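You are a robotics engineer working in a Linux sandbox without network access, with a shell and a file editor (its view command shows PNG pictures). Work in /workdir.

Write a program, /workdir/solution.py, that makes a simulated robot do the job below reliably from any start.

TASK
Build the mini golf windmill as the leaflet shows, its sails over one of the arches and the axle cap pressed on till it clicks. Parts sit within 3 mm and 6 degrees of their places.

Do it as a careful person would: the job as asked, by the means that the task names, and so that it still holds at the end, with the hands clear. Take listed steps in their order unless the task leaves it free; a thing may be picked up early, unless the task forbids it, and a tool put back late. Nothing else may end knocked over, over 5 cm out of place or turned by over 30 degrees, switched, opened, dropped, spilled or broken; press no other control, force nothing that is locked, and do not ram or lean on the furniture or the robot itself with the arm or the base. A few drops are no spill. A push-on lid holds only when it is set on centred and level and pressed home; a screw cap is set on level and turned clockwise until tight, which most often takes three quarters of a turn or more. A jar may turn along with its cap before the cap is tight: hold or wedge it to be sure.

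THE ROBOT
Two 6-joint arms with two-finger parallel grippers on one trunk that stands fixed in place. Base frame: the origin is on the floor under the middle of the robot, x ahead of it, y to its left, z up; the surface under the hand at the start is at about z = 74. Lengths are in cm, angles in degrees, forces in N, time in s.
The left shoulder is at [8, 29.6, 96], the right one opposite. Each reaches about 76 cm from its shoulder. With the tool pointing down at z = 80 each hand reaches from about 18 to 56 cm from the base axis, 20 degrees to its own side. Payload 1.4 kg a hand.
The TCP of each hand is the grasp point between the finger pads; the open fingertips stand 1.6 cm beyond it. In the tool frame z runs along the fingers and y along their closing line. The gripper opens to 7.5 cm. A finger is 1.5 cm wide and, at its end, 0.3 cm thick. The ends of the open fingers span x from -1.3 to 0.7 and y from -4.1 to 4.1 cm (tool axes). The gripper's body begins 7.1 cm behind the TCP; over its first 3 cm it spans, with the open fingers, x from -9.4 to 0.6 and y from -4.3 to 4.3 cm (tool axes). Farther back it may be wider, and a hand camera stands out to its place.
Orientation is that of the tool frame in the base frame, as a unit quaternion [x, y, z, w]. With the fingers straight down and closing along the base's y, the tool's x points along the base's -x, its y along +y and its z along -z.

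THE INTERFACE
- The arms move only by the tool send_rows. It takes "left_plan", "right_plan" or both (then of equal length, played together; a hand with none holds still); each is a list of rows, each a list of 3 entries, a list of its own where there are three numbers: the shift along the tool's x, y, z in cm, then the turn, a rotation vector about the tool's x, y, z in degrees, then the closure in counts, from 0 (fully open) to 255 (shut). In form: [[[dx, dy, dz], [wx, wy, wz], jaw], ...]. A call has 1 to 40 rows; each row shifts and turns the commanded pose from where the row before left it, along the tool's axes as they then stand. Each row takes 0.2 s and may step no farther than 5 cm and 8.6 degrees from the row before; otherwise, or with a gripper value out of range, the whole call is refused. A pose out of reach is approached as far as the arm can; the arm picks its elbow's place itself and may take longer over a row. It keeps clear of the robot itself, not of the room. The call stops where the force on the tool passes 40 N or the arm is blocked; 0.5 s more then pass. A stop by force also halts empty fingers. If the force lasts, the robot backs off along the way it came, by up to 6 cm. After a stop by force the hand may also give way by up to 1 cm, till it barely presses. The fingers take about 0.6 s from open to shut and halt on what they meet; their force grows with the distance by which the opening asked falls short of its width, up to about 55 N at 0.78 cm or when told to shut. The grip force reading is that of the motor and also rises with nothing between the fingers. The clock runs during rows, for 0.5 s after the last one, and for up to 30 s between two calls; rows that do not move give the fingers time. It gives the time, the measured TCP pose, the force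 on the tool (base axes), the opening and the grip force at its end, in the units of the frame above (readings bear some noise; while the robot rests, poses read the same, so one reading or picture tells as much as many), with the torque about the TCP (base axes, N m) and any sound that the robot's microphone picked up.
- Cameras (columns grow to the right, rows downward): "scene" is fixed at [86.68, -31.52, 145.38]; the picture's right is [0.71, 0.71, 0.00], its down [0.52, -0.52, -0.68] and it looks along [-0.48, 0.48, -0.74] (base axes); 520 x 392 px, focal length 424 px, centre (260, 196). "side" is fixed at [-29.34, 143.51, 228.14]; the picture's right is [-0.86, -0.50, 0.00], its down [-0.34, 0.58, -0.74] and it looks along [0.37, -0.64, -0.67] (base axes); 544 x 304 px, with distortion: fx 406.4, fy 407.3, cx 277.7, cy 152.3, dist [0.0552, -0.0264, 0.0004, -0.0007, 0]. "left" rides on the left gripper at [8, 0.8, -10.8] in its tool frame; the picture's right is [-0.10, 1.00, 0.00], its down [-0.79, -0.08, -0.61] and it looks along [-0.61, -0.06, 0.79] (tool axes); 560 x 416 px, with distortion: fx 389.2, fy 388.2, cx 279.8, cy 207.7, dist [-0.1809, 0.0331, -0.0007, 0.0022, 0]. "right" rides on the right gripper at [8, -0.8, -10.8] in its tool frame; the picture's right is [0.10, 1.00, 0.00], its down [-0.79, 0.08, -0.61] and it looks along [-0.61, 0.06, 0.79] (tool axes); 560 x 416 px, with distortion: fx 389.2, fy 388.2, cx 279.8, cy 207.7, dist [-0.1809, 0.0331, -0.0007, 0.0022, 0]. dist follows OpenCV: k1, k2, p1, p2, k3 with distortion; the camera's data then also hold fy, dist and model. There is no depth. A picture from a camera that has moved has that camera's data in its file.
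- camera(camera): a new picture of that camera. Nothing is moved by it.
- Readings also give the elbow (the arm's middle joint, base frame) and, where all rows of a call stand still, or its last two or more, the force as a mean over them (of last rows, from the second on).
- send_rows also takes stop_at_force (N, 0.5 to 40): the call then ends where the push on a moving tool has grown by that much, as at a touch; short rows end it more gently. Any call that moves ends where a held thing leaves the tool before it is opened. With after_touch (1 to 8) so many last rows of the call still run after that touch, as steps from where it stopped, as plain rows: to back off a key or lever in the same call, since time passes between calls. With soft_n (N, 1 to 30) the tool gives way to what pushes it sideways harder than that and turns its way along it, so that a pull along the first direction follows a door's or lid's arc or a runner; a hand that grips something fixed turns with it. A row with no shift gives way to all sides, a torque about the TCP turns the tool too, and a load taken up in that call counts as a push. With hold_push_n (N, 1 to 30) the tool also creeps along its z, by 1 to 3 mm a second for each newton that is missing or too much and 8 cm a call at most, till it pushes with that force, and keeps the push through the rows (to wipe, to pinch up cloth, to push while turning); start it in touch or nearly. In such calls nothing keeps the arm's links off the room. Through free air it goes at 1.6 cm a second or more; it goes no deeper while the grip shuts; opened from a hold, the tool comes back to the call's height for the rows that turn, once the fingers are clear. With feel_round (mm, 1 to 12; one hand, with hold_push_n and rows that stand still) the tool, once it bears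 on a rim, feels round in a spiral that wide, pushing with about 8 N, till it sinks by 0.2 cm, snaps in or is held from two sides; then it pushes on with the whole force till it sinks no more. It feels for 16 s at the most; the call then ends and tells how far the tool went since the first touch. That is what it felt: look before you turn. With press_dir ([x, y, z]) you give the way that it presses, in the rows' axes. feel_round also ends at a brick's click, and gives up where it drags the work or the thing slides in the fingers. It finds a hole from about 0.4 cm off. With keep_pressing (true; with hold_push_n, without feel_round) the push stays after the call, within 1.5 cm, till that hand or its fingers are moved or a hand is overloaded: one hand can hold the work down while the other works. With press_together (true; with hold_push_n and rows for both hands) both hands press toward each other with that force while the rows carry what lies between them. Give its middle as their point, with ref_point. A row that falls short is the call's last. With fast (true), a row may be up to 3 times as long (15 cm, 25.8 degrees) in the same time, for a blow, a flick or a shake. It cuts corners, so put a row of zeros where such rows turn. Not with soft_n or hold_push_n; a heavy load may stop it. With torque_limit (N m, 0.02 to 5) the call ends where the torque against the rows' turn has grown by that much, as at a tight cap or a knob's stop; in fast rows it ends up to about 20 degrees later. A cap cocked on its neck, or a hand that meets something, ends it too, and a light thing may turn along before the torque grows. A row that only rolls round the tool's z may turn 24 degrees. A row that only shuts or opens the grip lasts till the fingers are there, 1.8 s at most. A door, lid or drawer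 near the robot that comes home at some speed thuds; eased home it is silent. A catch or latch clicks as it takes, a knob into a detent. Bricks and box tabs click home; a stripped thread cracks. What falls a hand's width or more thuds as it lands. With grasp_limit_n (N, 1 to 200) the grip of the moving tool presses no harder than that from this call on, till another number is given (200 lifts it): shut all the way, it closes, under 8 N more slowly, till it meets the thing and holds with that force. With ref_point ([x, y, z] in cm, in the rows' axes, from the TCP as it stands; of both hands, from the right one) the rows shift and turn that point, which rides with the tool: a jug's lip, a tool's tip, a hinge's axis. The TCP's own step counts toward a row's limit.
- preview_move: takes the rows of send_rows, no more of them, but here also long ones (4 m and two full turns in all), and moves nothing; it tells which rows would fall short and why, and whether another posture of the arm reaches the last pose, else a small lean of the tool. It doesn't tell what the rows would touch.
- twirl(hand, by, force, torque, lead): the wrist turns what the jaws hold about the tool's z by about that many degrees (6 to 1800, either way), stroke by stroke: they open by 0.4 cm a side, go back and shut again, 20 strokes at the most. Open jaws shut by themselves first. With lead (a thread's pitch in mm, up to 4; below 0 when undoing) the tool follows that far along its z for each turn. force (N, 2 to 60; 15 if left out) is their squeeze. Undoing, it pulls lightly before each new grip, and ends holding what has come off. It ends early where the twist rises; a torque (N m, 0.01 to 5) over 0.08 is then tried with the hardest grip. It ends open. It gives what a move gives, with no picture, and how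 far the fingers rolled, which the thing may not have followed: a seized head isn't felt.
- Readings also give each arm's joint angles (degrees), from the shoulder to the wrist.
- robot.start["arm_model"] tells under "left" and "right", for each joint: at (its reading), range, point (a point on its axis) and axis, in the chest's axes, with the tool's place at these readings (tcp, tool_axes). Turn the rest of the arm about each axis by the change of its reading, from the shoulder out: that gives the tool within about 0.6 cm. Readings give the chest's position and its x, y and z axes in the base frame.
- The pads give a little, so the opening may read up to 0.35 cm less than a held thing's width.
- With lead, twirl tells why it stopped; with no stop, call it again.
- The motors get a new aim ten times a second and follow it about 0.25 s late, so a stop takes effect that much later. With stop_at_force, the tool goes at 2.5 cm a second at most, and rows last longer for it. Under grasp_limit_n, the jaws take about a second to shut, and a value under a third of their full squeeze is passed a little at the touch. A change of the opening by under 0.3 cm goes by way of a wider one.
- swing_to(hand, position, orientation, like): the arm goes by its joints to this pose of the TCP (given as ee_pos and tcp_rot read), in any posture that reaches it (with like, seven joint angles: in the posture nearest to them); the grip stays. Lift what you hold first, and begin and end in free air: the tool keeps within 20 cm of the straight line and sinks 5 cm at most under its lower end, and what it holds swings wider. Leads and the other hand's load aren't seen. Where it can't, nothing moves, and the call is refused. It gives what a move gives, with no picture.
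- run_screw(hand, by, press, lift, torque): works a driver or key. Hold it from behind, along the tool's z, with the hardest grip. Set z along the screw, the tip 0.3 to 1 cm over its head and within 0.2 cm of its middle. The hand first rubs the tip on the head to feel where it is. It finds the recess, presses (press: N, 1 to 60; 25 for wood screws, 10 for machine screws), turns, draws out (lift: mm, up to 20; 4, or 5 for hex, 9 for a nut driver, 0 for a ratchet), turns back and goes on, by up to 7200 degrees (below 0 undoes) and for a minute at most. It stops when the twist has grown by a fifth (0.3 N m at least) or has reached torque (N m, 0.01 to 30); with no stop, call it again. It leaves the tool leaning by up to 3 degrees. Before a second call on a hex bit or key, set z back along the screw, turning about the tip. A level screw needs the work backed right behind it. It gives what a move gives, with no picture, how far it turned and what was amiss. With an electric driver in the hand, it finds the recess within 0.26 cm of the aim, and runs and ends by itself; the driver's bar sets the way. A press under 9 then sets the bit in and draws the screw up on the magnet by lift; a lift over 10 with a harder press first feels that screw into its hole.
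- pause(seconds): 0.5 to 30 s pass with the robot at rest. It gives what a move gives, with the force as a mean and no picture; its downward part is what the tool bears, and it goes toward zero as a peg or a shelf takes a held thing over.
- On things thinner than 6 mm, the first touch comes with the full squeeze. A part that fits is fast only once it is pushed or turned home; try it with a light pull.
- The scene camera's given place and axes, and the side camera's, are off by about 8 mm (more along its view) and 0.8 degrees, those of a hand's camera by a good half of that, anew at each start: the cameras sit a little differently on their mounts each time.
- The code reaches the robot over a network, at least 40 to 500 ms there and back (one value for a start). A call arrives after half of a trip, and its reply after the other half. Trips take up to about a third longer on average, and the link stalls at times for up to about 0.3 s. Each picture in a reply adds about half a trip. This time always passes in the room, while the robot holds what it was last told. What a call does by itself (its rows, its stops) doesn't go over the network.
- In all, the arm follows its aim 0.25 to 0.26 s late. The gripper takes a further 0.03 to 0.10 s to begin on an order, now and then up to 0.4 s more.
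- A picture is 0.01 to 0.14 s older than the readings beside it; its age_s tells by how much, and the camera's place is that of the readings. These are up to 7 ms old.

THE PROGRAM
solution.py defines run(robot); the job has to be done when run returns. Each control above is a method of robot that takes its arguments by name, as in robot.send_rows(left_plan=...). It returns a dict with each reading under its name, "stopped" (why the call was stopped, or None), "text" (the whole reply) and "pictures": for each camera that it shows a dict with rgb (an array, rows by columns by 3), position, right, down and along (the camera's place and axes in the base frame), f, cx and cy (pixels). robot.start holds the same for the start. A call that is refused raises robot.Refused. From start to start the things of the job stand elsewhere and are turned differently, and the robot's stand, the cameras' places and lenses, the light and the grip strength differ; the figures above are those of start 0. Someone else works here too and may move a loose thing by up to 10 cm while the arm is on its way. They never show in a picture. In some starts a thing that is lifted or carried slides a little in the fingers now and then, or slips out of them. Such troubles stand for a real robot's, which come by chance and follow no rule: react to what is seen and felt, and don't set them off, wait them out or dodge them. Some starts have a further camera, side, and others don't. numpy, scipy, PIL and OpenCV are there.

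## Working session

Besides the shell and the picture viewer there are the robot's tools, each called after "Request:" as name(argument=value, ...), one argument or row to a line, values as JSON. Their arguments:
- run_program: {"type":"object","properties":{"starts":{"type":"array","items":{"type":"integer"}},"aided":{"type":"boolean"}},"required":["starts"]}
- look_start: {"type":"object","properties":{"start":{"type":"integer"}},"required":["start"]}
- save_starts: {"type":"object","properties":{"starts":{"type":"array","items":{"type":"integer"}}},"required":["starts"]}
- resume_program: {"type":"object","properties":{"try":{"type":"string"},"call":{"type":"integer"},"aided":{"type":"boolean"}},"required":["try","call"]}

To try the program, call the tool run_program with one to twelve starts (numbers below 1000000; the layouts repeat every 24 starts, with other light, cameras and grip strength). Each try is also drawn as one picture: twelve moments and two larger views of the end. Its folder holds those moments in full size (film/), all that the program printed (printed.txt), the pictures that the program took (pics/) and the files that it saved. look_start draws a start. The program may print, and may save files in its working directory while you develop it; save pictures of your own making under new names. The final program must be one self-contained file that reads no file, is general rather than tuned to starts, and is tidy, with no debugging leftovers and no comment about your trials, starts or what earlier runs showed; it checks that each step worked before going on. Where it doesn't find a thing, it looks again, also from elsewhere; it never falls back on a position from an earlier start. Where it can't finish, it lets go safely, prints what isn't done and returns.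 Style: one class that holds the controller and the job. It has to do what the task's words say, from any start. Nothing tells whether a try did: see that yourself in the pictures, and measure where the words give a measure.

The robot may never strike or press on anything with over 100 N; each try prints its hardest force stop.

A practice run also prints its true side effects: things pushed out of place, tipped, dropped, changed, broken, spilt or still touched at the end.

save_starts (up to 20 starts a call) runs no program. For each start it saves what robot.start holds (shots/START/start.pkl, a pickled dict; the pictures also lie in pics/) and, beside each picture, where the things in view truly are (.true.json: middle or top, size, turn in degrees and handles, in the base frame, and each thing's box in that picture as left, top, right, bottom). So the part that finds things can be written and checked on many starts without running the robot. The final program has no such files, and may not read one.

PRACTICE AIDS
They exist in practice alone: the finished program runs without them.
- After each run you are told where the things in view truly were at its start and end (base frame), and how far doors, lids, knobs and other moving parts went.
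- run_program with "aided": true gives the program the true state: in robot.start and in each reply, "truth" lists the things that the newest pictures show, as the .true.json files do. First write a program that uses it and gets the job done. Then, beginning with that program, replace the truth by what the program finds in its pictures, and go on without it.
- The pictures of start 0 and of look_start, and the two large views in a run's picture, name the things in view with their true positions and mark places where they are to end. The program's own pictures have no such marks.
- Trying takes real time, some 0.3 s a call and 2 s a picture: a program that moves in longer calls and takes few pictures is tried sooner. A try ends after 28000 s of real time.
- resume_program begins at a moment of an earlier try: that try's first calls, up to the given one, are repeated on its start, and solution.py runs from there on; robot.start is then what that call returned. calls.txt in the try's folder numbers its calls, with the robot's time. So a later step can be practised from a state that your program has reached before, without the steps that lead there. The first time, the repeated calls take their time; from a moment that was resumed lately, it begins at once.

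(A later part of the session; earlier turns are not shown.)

```bash
cd /workdir; cat src/i_job.py
```

```text
    def search(self, part):
        """Looks for a part that is not where it was: near that place first, then everywhere."""
        last, part.T = part.T, None
        if last is not None:
            spot = last[:3, 3] * [1, 1, 0]
            arm = min(self.arms.values(), key=lambda arm: norm(apply(arm.base, arm.links[0]) - spot))
            self.withdraw(self.other(arm))
            views = []
            for direction in ([-0.2, 0.4, 1], [-0.2, -0.4, 1]):
                views += self.look_at(arm, spot, np.array(direction))
            if self.detect(part, views, spot[:2], (16, 16)):
                return
        for lean in (0, 0.5):
            if self.detect(part, self.scan(lean)):
                return
        raise Trouble(f"the {part.name} is nowhere to be seen")

    # ------------------------------------------------------------ picking up

    def reach_costs(self, arm, tools, widths, hulls, back):
        """The cost of standing at each of the tool poses, and of coming there from `back`."""
        q, before = joints_for(arm, tools), joints_for(arm, shifted(tools, back))
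        cost = strain(arm, q) + 0.5 * strain(arm, before)
        for width in np.unique(widths):
            some = np.isfinite(cost) & (widths == width)
            if some.any():
                room, bulk = np.minimum(clearance(arm, q[some], width, hulls),
                                        clearance(arm, before[some], width, hulls))
                heap = clearance(arm, q[some], width, self.clutter())[1]
                cost[some] += np.where(room < 0, np.inf, np.exp(-bulk.clip(0) / 0.6) + 0.3 * (1 - heap).clip(0))
        return cost

    def seats(self, part):
        """The equal poses in which the part may end, and the way in which it goes there."""
        seat = self.bodies[part.on].T @ part.seat
        return seat @ part.twins, -seat[:3, 2]

    def seat_costs(self, arm, part, grasps, widths):
        """The cost of fitting the part: by how early it is let go, by seat and by grasp."""
        seats, way = self.seats(part)
        return np.array([self.reach_costs(arm, shifted(seats, -way * short)[:, None] @ grasps, widths + 1.2,
                                          self.obstacles(part), -way * (part.gates[0] + 2 - short))
                         + 0.7 * np.sqrt(short) for short in part.shortfalls])

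    def onward_costs(self, part):
        """For each arm, the cost of fitting the part once it is held in each grasp of each twin:
        by that arm itself, or by handing it over."""
        direct = {name: self.seat_costs(arm, part, part.grasps, part.widths).min((0, 1)) + part.costs
                  for name, arm in self.arms.items()}
        costs, grasps = {}, part.twins[:, None] @ part.grasps
        for name, arm in self.arms.items():
            costs[name], taker = np.tile(direct[name], (len(grasps), 1)), direct[self.other(arm).name]
            good = np.argsort(taker)[:max(1, (taker < taker.min() + 1.5).sum())]
            for i in good[::len(good) // 8 + 1]:
                room = hands_apart(grasps, part.widths, part.grasps[i], part.widths[i])
                costs[name] = np.minimum(costs[name], HAND_OVER + taker[i] + part.costs + crowding(room))
        return costs

    def way_up(self, part):
        """The way in which a part is lifted: straight up, unless the robot's stand is near."""
        room = distance(part.T[:3, 3] * [1, 1, 0] + 7 * Z, hulls_of(self.stand))
        return unit(Z + X * np.clip(1 - room / 4.5, 0, 0.8))

    def plan_grasp(self, part):
        """The arm and the grasp that suit both the part's place and its seat best."""
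        options, grasps, onward = [], part.twins[:, None] @ part.grasps, self.onward_costs(part)
        for arm in self.arms.values():
            pick = self.reach_costs(arm, part.T @ grasps, part.widths + 2, self.obstacles(part),
                                    4.5 * self.way_up(part))
            eyes = apply(part.T @ grasps, [arm.mount[:3, 3]]).reshape(-1, 3)
            cost = pick + onward[arm.name] + 0.4 * screened(eyes, part.T[:3, 3], hulls_of(self.stand)).reshape(pick.shape)
            twin, i = np.unravel_index(cost.argmin(), cost.shape)
            options.append((cost.min(), arm, grasps[twin, i], part.widths[i]))
            self.log("plan", part.name, arm.name, "%.2f = %.2f + %.2f" % (cost.min(), pick[twin, i], onward[arm.name][twin, i]), "best %.2f %.2f" % (pick.min(), onward[arm.name].min()), apply(part.grasps[i], PAD), part.grasps[i][:3, 2])  #dbg
        cost, *choice = min(options, key=lambda option: option[0])
        if not np.isfinite(cost):
            raise Trouble(f"no hand can take the {part.name} to its place")
        return choice

    def confirm(self, part, *cameras):
        """Measures a part anew, and looks for it if it is no longer where it was."""
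        self.look(*cameras)
        self.log("confirm", part.name, "%.2f/%d" % (part.share, part.expected), part.T[:3, 3], self.tru(part))  #dbg
        if part.share < 0.65 and part.expected > 12:
            self.search(part)
            raise Trouble(f"the {part.name} had been moved")

    def make_room(self, arm, tools):
        """Takes the other arm away if it stands near these poses of the tool."""
        other = self.other(arm)
        hulls = arm_hulls(other, other.q, other.width)
        if clearance(arm, joints_for(arm, np.array(tools)), OPENING, hulls)[0].min() < 5:
            self.withdraw(other)

    def close_on(self, arm, part, grasp, width):
        """Shuts the fingers on the part. Gives its pose in the tool's frame, or None if they missed."""
        grip = inv(arm.tool) @ part.T
        self.grip(arm, 0, grasp_limit_n=SQUEEZE[part.kind])
        self.log("gripped", arm.width, self.reply[arm.name + "_finger_force"], dg(gap(grip, inv(grasp))))  #dbg
        if max(0.3, width - 0.45) < arm.width < width + 0.3:
            return nudge(inv(grasp), gap(grip, inv(grasp)) * [1, 0, 1, 0, 1, 0])
        self.grip(arm, width + 2)
        return None

    def pick_up(self, part):
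        arm, grasp, width = self.plan_grasp(part)
        tool, lift = part.T @ grasp, self.way_up(part)
        up = unit(across(lift, tool[:3, 1]))
        above = 1.5 + (apply(part.T, part.shape.points) @ up).max() - (apply(tool, FINGER_TIP) @ up).min()
        self.make_room(arm, [tool, shifted(tool, 4.5 * lift)])
        self.open(arm, width + 2)
        self.travel(arm, joints_for(arm, shifted(tool, above * up)))
        for height, step in ((0.7, 0.5), (0, 0.25)):
            self.confirm(part, arm.name)
            if not self.creep(arm, shifted(part.T @ grasp, height * up), PAD, -up, step):
                self.search(part)
                raise Trouble(f"the fingers met something on their way to the {part.name}")
        arm.grip = self.close_on(arm, part, grasp, width)
        if arm.grip is None:
            self.search(part)
            raise Trouble(f"the fingers missed the {part.name}")
        arm.held = part
        self.glide(arm, shifted(arm.tool, 4.5 * lift), speed=2.5)
        arm.way_out = None
        return arm

    def plan_meeting(self, giver, part):
        """A posture in which to offer the held part, and the grasp with which the other hand takes it."""
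        taker, grasps = self.other(giver), (part.twins[:, None] @ part.grasps).reshape(-1, 4, 4)
        widths = np.tile(part.widths, len(part.twins))
        cost = self.onward_costs(part)[taker.name].ravel()
        cost += crowding(hands_apart(grasps, widths, inv(giver.grip), giver.width))
        some = np.argsort(cost + self.rng.random(len(cost)))[:150]
        turns = Rotation.random(3000, random_state=self.rng).as_matrix()
        offers = solve(giver, pose(self.rng.normal([38, 0, 2], [4, 7, 4], (3000, 3)), turns))
        offers = offers[strain(giver, offers) < 0.4]
        offers = offers[clearance(giver, offers, OPENING, self.obstacles(), self.load(giver))[0] > 4]
        tools = (tool_at(giver, offers) @ giver.grip)[:, None] @ grasps[some]
        q = joints_for(taker, np.array([tools, tools @ pose(-5 * Z)]))
        total = cost[some] + strain(taker, q).sum(0) + strain(giver, offers)[:, None]
        for i, k in zip(*np.unravel_index(np.argsort(total, axis=None)[:300], total.shape)):
            hulls = self.obstacles() + arm_hulls(giver, offers[i], giver.width)
            if np.isfinite(total[i, k]) and clearance(taker, q[:, i, k], widths[some[k]] + 2, hulls)[1].min() > 1:
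                self.log("MEET", part.name, total[i, k], offers[i] / DEGREE, q[0, i, k] / DEGREE, apply(grasps[some[k]], PAD), lvl=0)  #dbg
                return offers[i], grasps[some[k]], widths[some[k]]
        raise Trouble(f"the {part.name} lies badly in the fingers")

    def hand_over(self, giver, part):
        taker = self.other(giver)
        offer, grasp, width = self.plan_meeting(giver, part)
        self.withdraw(taker)
        self.travel(giver, offer)
        self.open(taker, width + 2)
        self.travel(taker, joints_for(taker, part.T @ grasp @ pose(-5 * Z)))
        for short, step in ((2.8, 0.5), (0.7, 0.4), (0, 0.25)):
            self.measure(giver, part)
            tool = part.T @ grasp @ pose(-short * Z)
            if not self.creep(taker, tool, PAD, tool[:3, 2], step):
                raise Trouble(f"the fingers met something on their way to the {part.name}")
        taker.grip = self.close_on(taker, part, grasp, width)
        if taker.grip is None:
            raise Trouble(f"the fingers missed the {part.name}")
        giver.held, giver.way_out, taker.held = None, -giver.tool[:3, 2], part
        self.let_go(giver)
        return taker

    # ------------------------------------------------------------ fitting

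    def goal_of(self, part):
        """Of the equal poses in which the part may end, the nearest to its present one."""
        seats, way = self.seats(part)
        goal = seats[norm(gap(seats, part.T)[:, 3:], axis=1).argmin()]
        return goal @ pose(R=rot(Z * part.round * rotvec(inv(goal) @ part.T))), way

    def misfit(self, part):
        """How far the part's leading end is before its seat and beside its way, and its tilt."""
        goal, way = self.goal_of(part)
        d = gap(part.T @ pose(part.tip), goal @ pose(part.tip))
        return np.array([-d[:3] @ way, norm(across(d[:3], way)), norm(d[3:]) / DEGREE])

    def carry(self, arm, part):
        """Brings the part before its seat, with the other hand's camera watching from the side.
        Gives the arm that then holds it, and how far from the seat it will have to let go."""
        seats, way = self.seats(part)
        for hand_overs in range(4):
            cost = self.seat_costs(arm, part, inv(arm.grip)[None], arm.width)
            if cost.min() < HAND_OVER + 1.5 + hand_overs:
                break
            arm = self.hand_over(arm, part)
        else:
            raise Trouble(f"the {part.name} lies badly in the fingers")
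        early, i, _ = np.unravel_index(cost.argmin(), cost.shape)
        tools = shifted(seats[i] @ inv(arm.grip), np.outer([part.shortfalls[early], part.gates[0] + 2], -way))
        postures, other = joints_for(arm, tools), self.other(arm)
        self.make_room(arm, tools)
        self.travel(arm, postures[1])
        target = apply(seats[i], part.tip) - way * min(part.gates[0] + 1, 6)
        side = unit(np.cross(way, apply(tools[0], arm.mount[:3, 3]) - target))
        self.open(other)
        self.travel(other, self.viewpoint(other, target, lambda back: 3 * (1 - abs(back @ side)),
                                          avoid=arm_hulls(arm, postures[0], arm.width)))
        self.log("observer", other.name, unit((other.tool @ other.mount)[:3, 3] - target), "side", side)  #dbg
        return arm, part.shortfalls[early]

    def measure(self, arm, part):
        """Measures the held part and its seat with both hands' cameras."""
        grip, support = arm.grip, self.bodies[part.on]
        for doubt in (1, 4):
            part.cov = doubt ** 2 * spread([0.35, 0.15 / doubt, 0.35], [1, 2, 1], arm.tool)
            support.cov = support.cov + spread(0.06, 0.2)
            self.look(*self.arms, seek=[part])
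            self.log("measure", part.name, "%.2f/%d" % (part.share, part.expected), dg(gap(part.T @ pose(part.tip), self.goal_of(part)[0] @ pose(part.tip))), "slid", dg(gap(arm.grip, grip)), self.tru(part))  #dbg
            if part.share > 0.6:
                return self.misfit(part)
            arm.grip = grip
        raise Trouble(f"the {part.name} is not seen in the fingers")

    def advance(self, arm, part, depth, aside=0.0, **pace):
        """Brings the held part to this distance from its seat, and measures it there."""
        goal, way = self.goal_of(part)
        tool = shifted(goal, aside - way * depth) @ inv(arm.grip)
        if self.misfit(part)[0] < depth - 0.3:
            self.creep(arm, tool, apply(arm.grip, part.tip), -way, step=0.3)
            arm.way_out = -way
        elif not self.creep(arm, tool, apply(arm.grip, part.tip), way, **pace):
            self.relax(arm)
        return self.measure(arm, part)

    def thread(self, arm, part, gate):
        """Leads the held part into the opening that lies this far from its seat."""
        way = self.seats(part)[1]
        for attempt in range(5):
            aside = min(0.07 * attempt, 0.15) * unit(across(self.rng.normal(size=3), way))
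            self.advance(arm, part, gate + 0.7, aside, step=0.3)
            if self.advance(arm, part, gate + 0.2, aside, step=0.15)[1] < 0.22 + norm(aside):
                if self.advance(arm, part, gate - 0.6, aside, step=0.15, steer=0.4)[0] < gate - 0.3:
                    return
            self.log("RETRY", part.name, gate, self.misfit(part), lvl=0)  #dbg
            self.advance(arm, part, gate + 1.3)
        raise Trouble(f"the {part.name} doesn't find its way in")

    def relax(self, arm):
        """Lets the command fall back to where the arm is, so that it no longer presses."""
        self.send(arm, np.linspace(arm.command, arm.motors, 3)[1:])

    @staticmethod
    def push(arm, force):
        """By how much each command has to lead so that the fingertips press with this force."""
        return jacobian(arm, arm.q, apply(arm.tool, PAD))[:3].T @ force / 100 / STIFFNESS

    def press(self, arm, way, force):
        """Presses for a moment."""
        self.send(arm, arm.command + np.outer([0.5, 1, 1, 1, 0.5, 0], self.push(arm, way * force)))

    def touch(self, arms, tools, width, way, body):
        """Brings one of the hands, along the way, to the best of these tool poses on the body."""
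        options = []
        for arm in arms:
            other = self.other(arm)
            hulls = self.obstacles(body) + (arm_hulls(other, other.q, other.width) if other.held else [])
            cost = self.reach_costs(arm, body.T @ np.array([t[0] for t in tools]), width, hulls, -2 * way)
            cost += [t[2] for t in tools]
            options.append((cost.min(), arm, tools[cost.argmin()][0]))
        cost, arm, tool = min(options, key=lambda option: option[0])
        self.log("touch", body.name, arm.name, cost, tool[:3, 2])  #dbg
        if not np.isfinite(cost):
            raise Trouble(f"no hand can bear on the {body.name}")
        if not self.other(arm).held:
            self.make_room(arm, [body.T @ tool])
        self.open(arm, width)
        self.travel(arm, joints_for(arm, shifted(body.T @ tool, -2 * way)))
        self.look(*self.arms)
        self.creep(arm, body.T @ tool, PAD, way, step=0.25)
        return arm

    def click_on(self, arm, cap):
        """Presses the cap home while the other hand's shut fingers back the head."""
        head, way, helper = self.bodies[cap.on], self.seats(cap)[1], self.other(arm)
        self.touch([helper], backstops(helper.side), 0, -way, head)
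        self.sounds = ""
        self.creep(arm, shifted(self.goal_of(cap)[0], -0.15 * way) @ inv(arm.grip), PAD, way, steer=0.3)
        line = unit(apply(helper.tool, PAD) - apply(arm.tool, PAD))
        rests = arm.command, helper.command

        def squeeze(force):
            self.send(arm, np.linspace(arm.command, rests[0] + self.push(arm, line * force), 3)[1:],
                      helper, np.linspace(helper.command, rests[1] + self.push(helper, -line * force), 3)[1:])
            self.log("squeeze", force, arm.force, helper.force, arm.tool[:3, 3], helper.tool[:3, 3])  #dbg

        start = arm.tool[:3, 3]
        for force in range(4, 61, 3):
            squeeze(force)
            if self.sounds or -arm.force @ way > 28 or norm(arm.tool[:3, 3] - start) > 0.6 + 0.02 * force:
                break
        squeeze(force / 2)
        squeeze(0)
        cap.done = "snap" in self.sounds or "click" in self.sounds
        self.relax(arm)
        self.back_off(helper)
        if not cap.done:
            raise Trouble("the cap didn't click")

    def let_go(self, arm):
        arm.held = None
        self.grip(arm, arm.width + 1.2)
        self.back_off(arm)

    def back_off(self, arm):
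        """Draws the hand back the way it came, until it has room."""
        if not arm.in_step:
            self.get_in_step(arm)
        way, arm.way_out = arm.way_out, None
        if way is not None:
            tools = shifted(arm.tool, np.outer(np.arange(1, 12.0), way))
            q = joints_for(arm, tools)
            count = np.isfinite(strain(arm, q)).cumprod().sum()
            if count:
                other = self.other(arm)
                hulls = self.obstacles() + arm_hulls(other, other.q, other.width)
                room = clearance(arm, q[:count], arm.width, hulls, self.load(arm))[0]
                self.glide(arm, tools[room.clip(None, 1.5).argmax()])

    def sits_well(self, part, doubt=0.2):
        """Measures a part that was let go. True if it is in its place."""
        part.cov = spread([0.2, 0.2, doubt], 3, part.T)
        self.look(*self.arms, seek=[part])
        self.log("sits", part.name, "%.2f/%d" % (part.share, part.expected), self.misfit(part), self.tru(part))  #dbg
        return part.share > 0.6 and (self.misfit(part) < [0.22, 0.25, 3]).all()

    def install(self, part):
        """One step of the leaflet."""
        arm = next((arm for arm in self.arms.values() if arm.held is part), None)
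        if not arm:
            if part.T is None:
                self.search(part)
            arm = self.pick_up(part)
        (arm, short), way = self.carry(arm, part), self.seats(part)[1]
        self.save(part.name)  #dbg
        self.measure(arm, part)
        for gate in part.gates:
            self.thread(arm, part, gate)
        if part.kind == "cap":
            self.click_on(arm, part)
        else:
            self.advance(arm, part, short, step=0.3, steer=0.3)
            if part.push and not short:
                self.press(arm, way, part.push)
        self.let_go(arm)
        part.T = shifted(part.T, way * short / 2)
        if not self.sits_well(part, 0.2 + short / 2):
            if part.kind == "arched wall" and part.share > 0.6 and self.misfit(part)[0] < part.gates[-1]:
                self.tamp(part)
            if not self.sits_well(part, 0.5):
                raise Trouble(f"the {part.name} doesn't sit in its place")
        part.T = part.T @ inv(self.goal_of(part)[0]) @ self.seats(part)[0][0]
        part.done = True
        self.log("RESULT", part.name, arm.name, self.misfit(part), self.tru(part))  #dbg
        self.save(part.name + " done")  #dbg

    def tamp(self, part):
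        """Pushes an arched wall home with the fingertips."""
        goal, way = self.goal_of(part)
        tools = pinches(WALL_HEIGHT * Z, Y, 4, np.arange(0, 41, 10), floor=WALL_HEIGHT)
        arm = self.touch(self.arms.values(), tools, 4, way, part)
        self.log("TAMP", self.misfit(part), lvl=0)  #dbg
        self.creep(arm, goal @ inv(part.T) @ arm.tool, PAD, way, step=0.3, steer=0.3)
        self.press(arm, way, part.push)
        part.T = goal
        self.back_off(arm)

    def recover(self):
        """Finds out what has become of a held part after a move went wrong."""
        for arm in self.arms.values():
            if arm.held:
                self.read(self.robot.pause(seconds=1))
                if arm.width < 0.25:
                    part, arm.held = arm.held, None
                    self.search(part)

    def build(self):
        if not any(self.fixed.values()):
            self.survey()
        self.save("survey")  #dbg
        for part in [part for part in self.parts if not part.done]:
            for attempt in range(5):
                try:
                    self.recover()
                    self.install(part)
                    break
                except (Trouble, self.robot.Refused) as trouble:
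                    print(f"{part.name}: {trouble}")
                    self.log("TROUBLE", trouble)  #dbg
                    self.save("trouble %d" % _L.n)  #dbg
            else:
                break
        for arm in self.arms.values():
            self.withdraw(arm)
```

```bash
cd /workdir; cat src/d_kit.py src/e_arm.py
```

```text
# ---------------------------------------------------------------- the kit

TABLE = 74.0  # in the robot's base frame
BOARD_HALF, BOARD_TOP = np.array([15.0, 27.0]), 0.6
BASE_ON_BOARD = np.array([6.5, 0.0, 2.4])  # the middle of the base's top
WALL_HEIGHT, WALL_Y, ARCH_X = 7.5, 3.8, 3.2
AXLE_Z, AXLE_ROOT, AXLE_TIP = 2.0, -2.5, -7.1  # in the head's frame


def block(x, y, half_x, half_y, top):
    outline = mirrored([[half_x - 0.25, -half_y], [half_x, 0.25 - half_y], [half_x, half_y - 0.25],
                        [half_x - 0.25, half_y]])
    return prism(outline + [x, y], BOARD_TOP, top, "z", "wood", smooth=True)


def ring(radius, bore, low, high, colour, inside="hole"):
    marks = [(circle(0, 0, bore, 16 if bore < 1 else 28), inside, end) for end in (-1, 1)]
    return prism(circle(0, 0, radius), low, high, "z", colour, marks=marks, smooth=True)


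def base_plate(x, y, top):
    marks = [(rect(x, y + side * WALL_Y, 1.6, 0.33), "hole", 1) for side in (-1, 1)]
    marks.append((rect(x, y, 6.99, 0.15), "any", 1))
    return prism(rect(x, y, 7, 9.5), top - 1.8, top, "z", "green", "wood", marks)


def make_shapes():
    board = [prism(rect(0, 0, *BOARD_HALF), 0, BOARD_TOP, "z", "board"), block(8, 20, 5.5, 6, 2.2),
             block(-7.5, 20, 5.5, 6.2, 2.6), block(-7.5, 1.5, 2.8, 2.8, 3.1)]
    deck_marks = [(rect(0, y, 1.25, 0.37), "any", end) for y in (-WALL_Y, WALL_Y) for end in (-1, 1)]
    plain = mirrored([[1.35, -1.1], [1.55, -0.9], [1.55, 0], [4.8, 0], [4.8, 7.5], [3.75, 7.5],
                      [3.55, 7.3], [3.55, 3.75], [2.85, 3.75], [2.85, 7.3], [2.65, 7.5], [1.2, 7.5],
                      [1.2, 8.5], [1.0, 8.7]])
    bow = [[2.5 * np.sin(a), 3.2 + 2.5 * np.cos(a)] for a in np.radians([0.1, 30, 60, 90])]
    arch = mirrored(bow + [[2.5, 0], [3.25, 0], [3.45, 0.2], [3.45, 3.78], [4.15, 3.78],
                           [4.15, 0.2], [4.35, 0], [5.4, 0], [5.4, 7.48]])
    blade = np.array([[0.8, -0.73], [8.25, -0.73], [8.25, 2.42], [3.4, 2.04], [0.8, 0.62]])
    blades = [prism(blade @ turn(Z, a)[:2, :2].T, 0, 0.6, "z", "white", "flute")
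              for a in (0, 90, 180, 270)]
    gable = [[-2.48, 0], [2.48, 0], [2.48, 3.55], [0, 5.6], [-2.48, 3.55]]
    card = (-0.3, 0.3)
    return {
        "stand": make_shape([prism(rect(0, 0, 16.5, 43), 80, 86, "z", "finger")], 1.5,
                            [box((-16.5, 16.5), (-43, 43), (80, 86)), box((-4, 4), (-4, 4), (0, 156))]),
        "board": make_shape(board, 0.5),
        "board with base": make_shape(board + [base_plate(*BASE_ON_BOARD)], 0.5),
        "base": make_shape([base_plate(0, 0, 0)], 0.5),
        "plain wall": make_shape([prism(plain, *card, "y", "card", "flute")], 0.4,
                                 [box((-4.8, 4.8), card, (0, 7.5)), box((-1.2, 1.2), card, (7, 8.7)),
                                  box((-1.55, 1.55), card, (-1.1, 1))]),
        "arched wall": make_shape([prism(arch, *card, "x", "red", "flute")], 0.4,
                                  [box(card, (-5.4, 5.4), (5, 7.5)), box(card, (2.5, 5.4), (0, 7)),
                                   box(card, (-5.4, -2.5), (0, 7))]),
        "deck": make_shape([prism(rect(0, 0, 5, 6), 0, 0.6, "z", "card", "flute", deck_marks),
                            prism(circle(0, 0, 1.89), 0.6, 2.4, "z", "cork", smooth=True, rims=(-1,)),
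                            prism(circle(0, 0, 1.65), 2.75, 2.8, "z", "cork", smooth=True, rims=(1,))]),
        "tube": make_shape([ring(2.25, 1.93, -4.5, 4.5, "grey", "any")]),
        "head": make_shape([prism(gable, AXLE_ROOT, 2.5, "x", "red"),
                            prism(circle(0, AXLE_Z, 0.4, 12), AXLE_TIP + 0.1, AXLE_ROOT, "x", "wood",
                                  smooth=True),
                            prism(circle(0, 0, 1.89), -1.6, 0, "z", "cork", smooth=True, rims=()),
                            prism(circle(0, 0, 1.65), -2, -1.95, "z", "cork", smooth=True, rims=(-1,))],
                           0.3),
        "spacer": make_shape([ring(1.2, 0.43, -0.8, 0.8, "cork")], 0.25),
        "sails": make_shape(blades + [ring(1.4, 0.44, 0.6, 1.8, "blue"),
                                      prism(circle(0, 0, 1.1), 0, 0.6, "z", "white", smooth=True,
                                            rims=())]),
        "cap": make_shape([prism(circle(0, 0, 1.4), 0, 1.3, "z", "yellow", smooth=True)], 0.25),
    }


SHAPES = make_shapes()


# ---------------------------------------------------------------- the arms

JOINTS = [0, 1, 3, 4, 5, 6]  # the readings' entries that move
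JOINT_AXES = np.array([Z, Y, Y, Y, X, Z])
STIFFNESS = np.array([320.0, 320, 320, 40, 40, 40])  # N m per radian
OPENING = 7.5
PAD = np.array([-0.1, 0, 0.75])  # the middle of the fingertips, in the tool frame

# A finger's cross-sections: tool z, back and front x, and thickness.
FINGER = np.array([[-8, -9.4, 0.9, 2.4], [-6, -9.4, 0.9, 2.4], [-5.3, -6.4, 0.9, 2.3],
                   [-3.4, -4.75, 0.9, 1.45], [-1.5, -2.95, 0.9, 0.62], [0, -1.65, 0.88, 0.42],
                   [1.12, -0.71, 0.86, 0.3], [1.56, 0.45, 0.6, 0.25]])
# The fingers' outlines as the hand's camera sees them, with y counted from the pad.
FINGER_TIP = [[-0.71, -0.03, 1.12], [0.55, 0.03, 1.54], [0.86, 0.16, 1.15], [0.89, 0.62, -1.56]]
FINGER_LINES = (np.array([[-5.24, 0.23, -4.04]] + FINGER_TIP + [[0.91, 2.31, -5.66]]),
                np.array([[-4.71, 0.19, -3.36]] + FINGER_TIP + [[0.82, 2.23, -5.22]]))
PALM = ((-9.4, 0.9), (-4.5, 4.5), (-10.1, -6.2))


def finger_shape(side, width):
    return make_shape([wire((line + Y * width / 2) * [1, s, 1], np.array([-0.3, s * (0.5 + width / 2), -3]),
                            "finger", unit(X - Z)) for line, s in zip(FINGER_LINES, (-side, side))], 0.15)


def finger_points(levels, width):
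    """Points round both fingers' cross-sections at these levels: (finger, level, point, 3)."""
    back, front, thick = (np.interp(levels, FINGER[:, 0], column) for column in FINGER.T[1:])
    one = np.array([[x, width / 2 + y, levels] for x in (back, (back + front) / 2, front)
                    for y in (0 * thick, thick)]).transpose(2, 0, 1)
    return np.array([one, one * [1, -1, 1]])


def make_arm(start, name):
    """An arm's chain from the robot's own model, with its errors still unknown."""
    model = start["arm_model"][name]
    at, limits, points, axes = (np.array(model[key], float)[JOINTS]
                                for key in ("at", "range", "point", "axis"))
    sign = np.sign(axes[0, 2])
    scale, zero = DEGREE * np.array([sign, 1, 1, 1, sign, sign]), np.array([0, 0, 0, 0, 90, 0])
    arm = Record(name=name, side=-sign, limits=np.sort((limits.T - zero) * scale, 0),
                 links=np.zeros((7, 3)), motors=(at - zero) * scale,
                 home=np.radians([-10 * sign, -5, 100, 62, 0, 0]))
    points[0, 2] = points[1, 2]
    points[4:] = points[4] + axes[4] * ((points[5] - points[4]) @ axes[4])
    steps = np.diff(np.vstack([np.zeros(3), points, model["tcp"]]), axis=0)
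    turns = np.concatenate([[EYE], frames(arm, arm.motors)[:6, :3, :3]])
    arm.links = np.einsum("ni,nij->nj", steps, turns)
    arm.chest = pose(start["chest position"], axes_of(*start["chest axes"]))
    tool = pose(start[name + "_ee_pos"], arm.chest[:3, :3] @ axes_of(*model["tool_axes"]))
    arm.told_mount = inv(tool) @ camera_pose(start["pictures"][name])
    # What is estimated: four kinds of joint error, the chest's pose in the world, the camera's mount.
    arm.errors, arm.base, arm.mount = np.zeros((4, 6)), arm.chest, arm.told_mount
    arm.cov = block_diag(np.diag(np.repeat(ERROR_SPREAD, 6) ** 2), spread([1.8, 1.8, 0.5], [0.7, 0.9, 1]),
                         spread([0.3, 0.3, 0.6], 0.35, arm.mount))
    arm.command, arm.in_step, arm.jaw, arm.width = arm.motors, False, 0, OPENING
    arm.held, arm.grip, arm.way_out, arm.calibrations = None, None, None, 0
    return arm


def frames(arm, q):
    """The poses of the six links and the tool in the chest's frame: (..., 7, 4, 4)."""
    steps = pose(arm.links, rot(np.concatenate([JOINT_AXES * q[..., None], 0 * q[..., None, :3]], -2)))
    return np.stack(list(itertools.accumulate(np.moveaxis(steps, -3, 0), np.matmul)), -3)


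def tool_at(arm, q):
    return arm.base @ frames(arm, q)[..., 6, :, :]


def solve(arm, T):
    """Joint angles that put the tool at T in the chest's frame; not a number where none do."""
    x, z = T[..., :3, 0], T[..., :3, 2]
    wrist = T[..., :3, 3] - T[..., :3, :3] @ arm.links[6] - arm.links[0]
    swing = np.arctan2(wrist[..., 1], wrist[..., 0])
    c, s = np.cos(swing), np.sin(swing)

    def in_plane(v):
        return v[..., 2] + 1j * (v[..., 0] * c + v[..., 1] * s)

    _, shoulder, upper, fore, hand = (link[2] + 1j * link[0] for link in arm.links[:5])
    down = np.exp(1j * np.angle(in_plane(z)))
    reach = in_plane(wrist) - shoulder - hand * down
    cosine = (abs(reach) ** 2 - abs(upper) ** 2 - abs(fore) ** 2) / (2 * abs(upper) * abs(fore))
    elbow = np.arccos(np.where(abs(cosine) < 1, cosine, np.nan)) - np.angle(fore / upper)
    lift = np.angle(reach) - np.angle(upper + fore * np.exp(1j * elbow))
    pitch = np.angle(down * np.exp(-1j * (lift + elbow)))
    sway = np.arctan2(z[..., 0] * s - z[..., 1] * c, abs(in_plane(z)))
    roll = np.arctan2((x[..., 1] * c - x[..., 0] * s) / np.cos(sway), (in_plane(x) / down).imag)
    return np.stack([swing, lift, elbow, pitch, sway, roll], -1)


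def joints_for(arm, T):
    return solve(arm, inv(arm.base) @ T)


def jacobian(arm, q, point):
    """The nudge of a pose at this point of the world for a turn of each joint."""
    links = arm.base @ frames(arm, q)[:6]
    axes = np.einsum("nij,nj->ni", links[:, :3, :3], JOINT_AXES)
    return np.c_[np.cross(axes, point - links[:, :3, 3]), axes].T


# A joint's true angle differs from its motor's by an offset, a sag per N m of weight, a play that
# follows the weight's sign, and a rest that holds only near the present posture.
ERROR_SPREAD = np.radians([2.0, 0.3, 0.5, 0.1])


def error_terms(arm, q):
    links = frames(arm, q)
    P = links[:, :3, 3]
    centres = np.array([P[0], (P[1] + P[2]) / 2, (P[2] + P[3]) / 2, 0.3 * P[3] + 0.7 * P[4],
                        apply(links[5], 3.5 * Z), apply(links[5], 7.6 * Z)])
    weights = np.triu(np.tile([0, 13.7, 9.8, 4.4, 3.9, 6.9], (6, 1)))
    moments = np.cross(weights @ centres - weights.sum(1)[:, None] * P[:6], -Z) / 100
    torque = np.einsum("nij,nj,ni->n", links[:6, :3, :3], JOINT_AXES, moments)
    return np.array([np.ones(6), torque, np.tanh(torque / 0.1), np.ones(6)])


def joint_errors(arm, q):
    return (arm.errors * error_terms(arm, q)).sum(0)


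def motors_for(arm, q):
    return q - joint_errors(arm, q - joint_errors(arm, q))


def set_motors(arm, motors):
    """Takes over a reading of the motors and reckons where the arm truly is."""
    keep = np.exp(-norm(motors - arm.motors) / (25 * DEGREE))
    fade = np.r_[np.ones(18), np.full(6, keep), np.ones(12)]
    arm.cov = arm.cov * np.outer(fade, fade) + np.diag(1 - fade ** 2) * ERROR_SPREAD[3] ** 2
    arm.errors[3] *= keep
    arm.motors, arm.q = motors, motors + joint_errors(arm, motors)
    arm.tool = tool_at(arm, arm.q)
    if arm.held:
        arm.held.T = arm.tool @ arm.grip


def camera_terms(arm):
    """How the hand camera's pose follows each of the things that are estimated."""
    eye = (arm.tool @ arm.mount)[:3, 3]
    J = jacobian(arm, arm.q, eye)
    lever = np.cross(EYE, eye - arm.base[:3, 3]).T
    return np.hstack([J * term for term in error_terms(arm, arm.motors)]
                     + [np.block([[EYE, lever], [0 * EYE, EYE]]), np.kron(np.eye(2), arm.tool[:3, :3])])


def learn(arm, terms, before, moved, after):
    """Kalman step for a camera pose that a fit has moved, its covariance narrowing as given."""
    gain = arm.cov @ terms.T @ inv(before)
    step = gain @ moved
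    arm.cov = arm.cov - gain @ (before - after) @ gain.T
    arm.errors = arm.errors + step[:24].reshape(4, 6)
    arm.base, arm.mount = nudge(arm.base, step[24:30]), nudge(arm.mount, step[30:])
    set_motors(arm, arm.motors)


def limbs(arm, q):
    """The arm and the hand's camera as capsules in the world: ends, radius, number of samples."""
    links = arm.base @ frames(arm, q)
    camera = apply(arm.told_mount, -1.2 * Z)

    def at(link, point=np.zeros(3)):
        return links[..., link, :3, :3] @ point + links[..., link, :3, 3]

    return [(at(1), at(2), 4.5, 3), (at(2), at(2, arm.links[3] * X), 4.5, 2),
            (at(2, arm.links[3] * X), at(3), 3.5, 8), (at(3, -Y), at(3, Y), 3.8, 2),
            (at(4), at(4, -5 * X), 3.6, 3), (at(4), at(5, 5.5 * Z), 3.3, 3),
            (at(5, 3 * Z), at(6, camera), 0.7, 7), (at(6, camera), at(6, camera + 0.1 * X), 1.8, 1)]


def hand_hulls(width):
    levels = finger_points(FINGER[:, 0], width)
    return np.array([hull(finger[i:i + 2].reshape(-1, 3)) for finger in levels
                     for i in range(len(FINGER) - 1)] + [box(*PALM)])


def arm_hulls(arm, q, width, loaded=True):
    hand = list(hand_hulls(width)) + (list(arm.held.shape.hulls @ inv(arm.grip)) if loaded and arm.held else [])
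    return list(hand @ inv(tool_at(arm, q))) + [capsule(*limb[:3]) for limb in limbs(arm, q)]


def hand_cloud(width):
    """Points on the gripper in the tool frame, and the room that each needs."""
    fingers = finger_points(np.r_[1.56, 1.12, np.arange(0.6, -3, -0.6), np.arange(-3, -6.5, -1)], width)
    fingers = fingers.reshape(-1, 3)
    palm = list(itertools.product(np.linspace(*PALM[0], 6), np.linspace(*PALM[1], 6), PALM[2]))
    return np.vstack([fingers, palm]), np.r_[0.1 + 0.05 * (1.56 - fingers[:, 2]), np.full(len(palm), 0.6)]


def clearance(arm, q, width, hulls, load=np.zeros((0, 3))):
    """For each posture: the spare room of the whole arm, and of all but its fingertips and load."""
    hand, needs = hand_cloud(width)
    clouds, needs = [apply(tool_at(arm, q), np.vstack([hand, load]))], [needs, np.zeros(len(load))]
    for a, b, radius, count in limbs(arm, q):
        clouds.append(np.linspace(b, a, count, endpoint=False, axis=1))
        needs.append(np.full(count, radius + 0.4))
    needs = np.concatenate(needs)
    spare = distance(np.concatenate(clouds, 1), hulls) - needs
    return spare.min(1), spare[:, needs > 0.25].min(1)


def hands_apart(grasps, widths, other_grasp, other_width):
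    """The spare room between two hands on one part, for each of the first one's grasps."""
    hulls = hand_hulls(other_width + 1.2) @ inv(other_grasp)
    room = np.zeros(grasps.shape[:-2])
    for width in np.unique(widths):
        some, (hand, needs) = np.broadcast_to(widths == width, room.shape), hand_cloud(width + 1)
        room[some] = (distance(apply(grasps[some], hand), hulls) - 2 * needs).min(1)
    return room


def crowding(room):
    return np.where(room > 0, np.exp(-room.clip(0)), np.inf)


def strain(arm, q):
    """A cost that grows near the joints' limits and the stretched elbow; infinite beyond them."""
    motors = np.nan_to_num(q - arm.errors[0], nan=9.0)
    room = np.minimum(motors - arm.limits[0], arm.limits[1] - motors) / DEGREE
    room[..., 2] = np.minimum(room[..., 2] - 15, (motors[..., 2] / DEGREE - 20) / 2)
    room[..., 4] -= 12
    return np.where(room.min(-1) > 3, np.exp((3 - np.maximum(room, 3)) / 7).sum(-1), np.inf)
```

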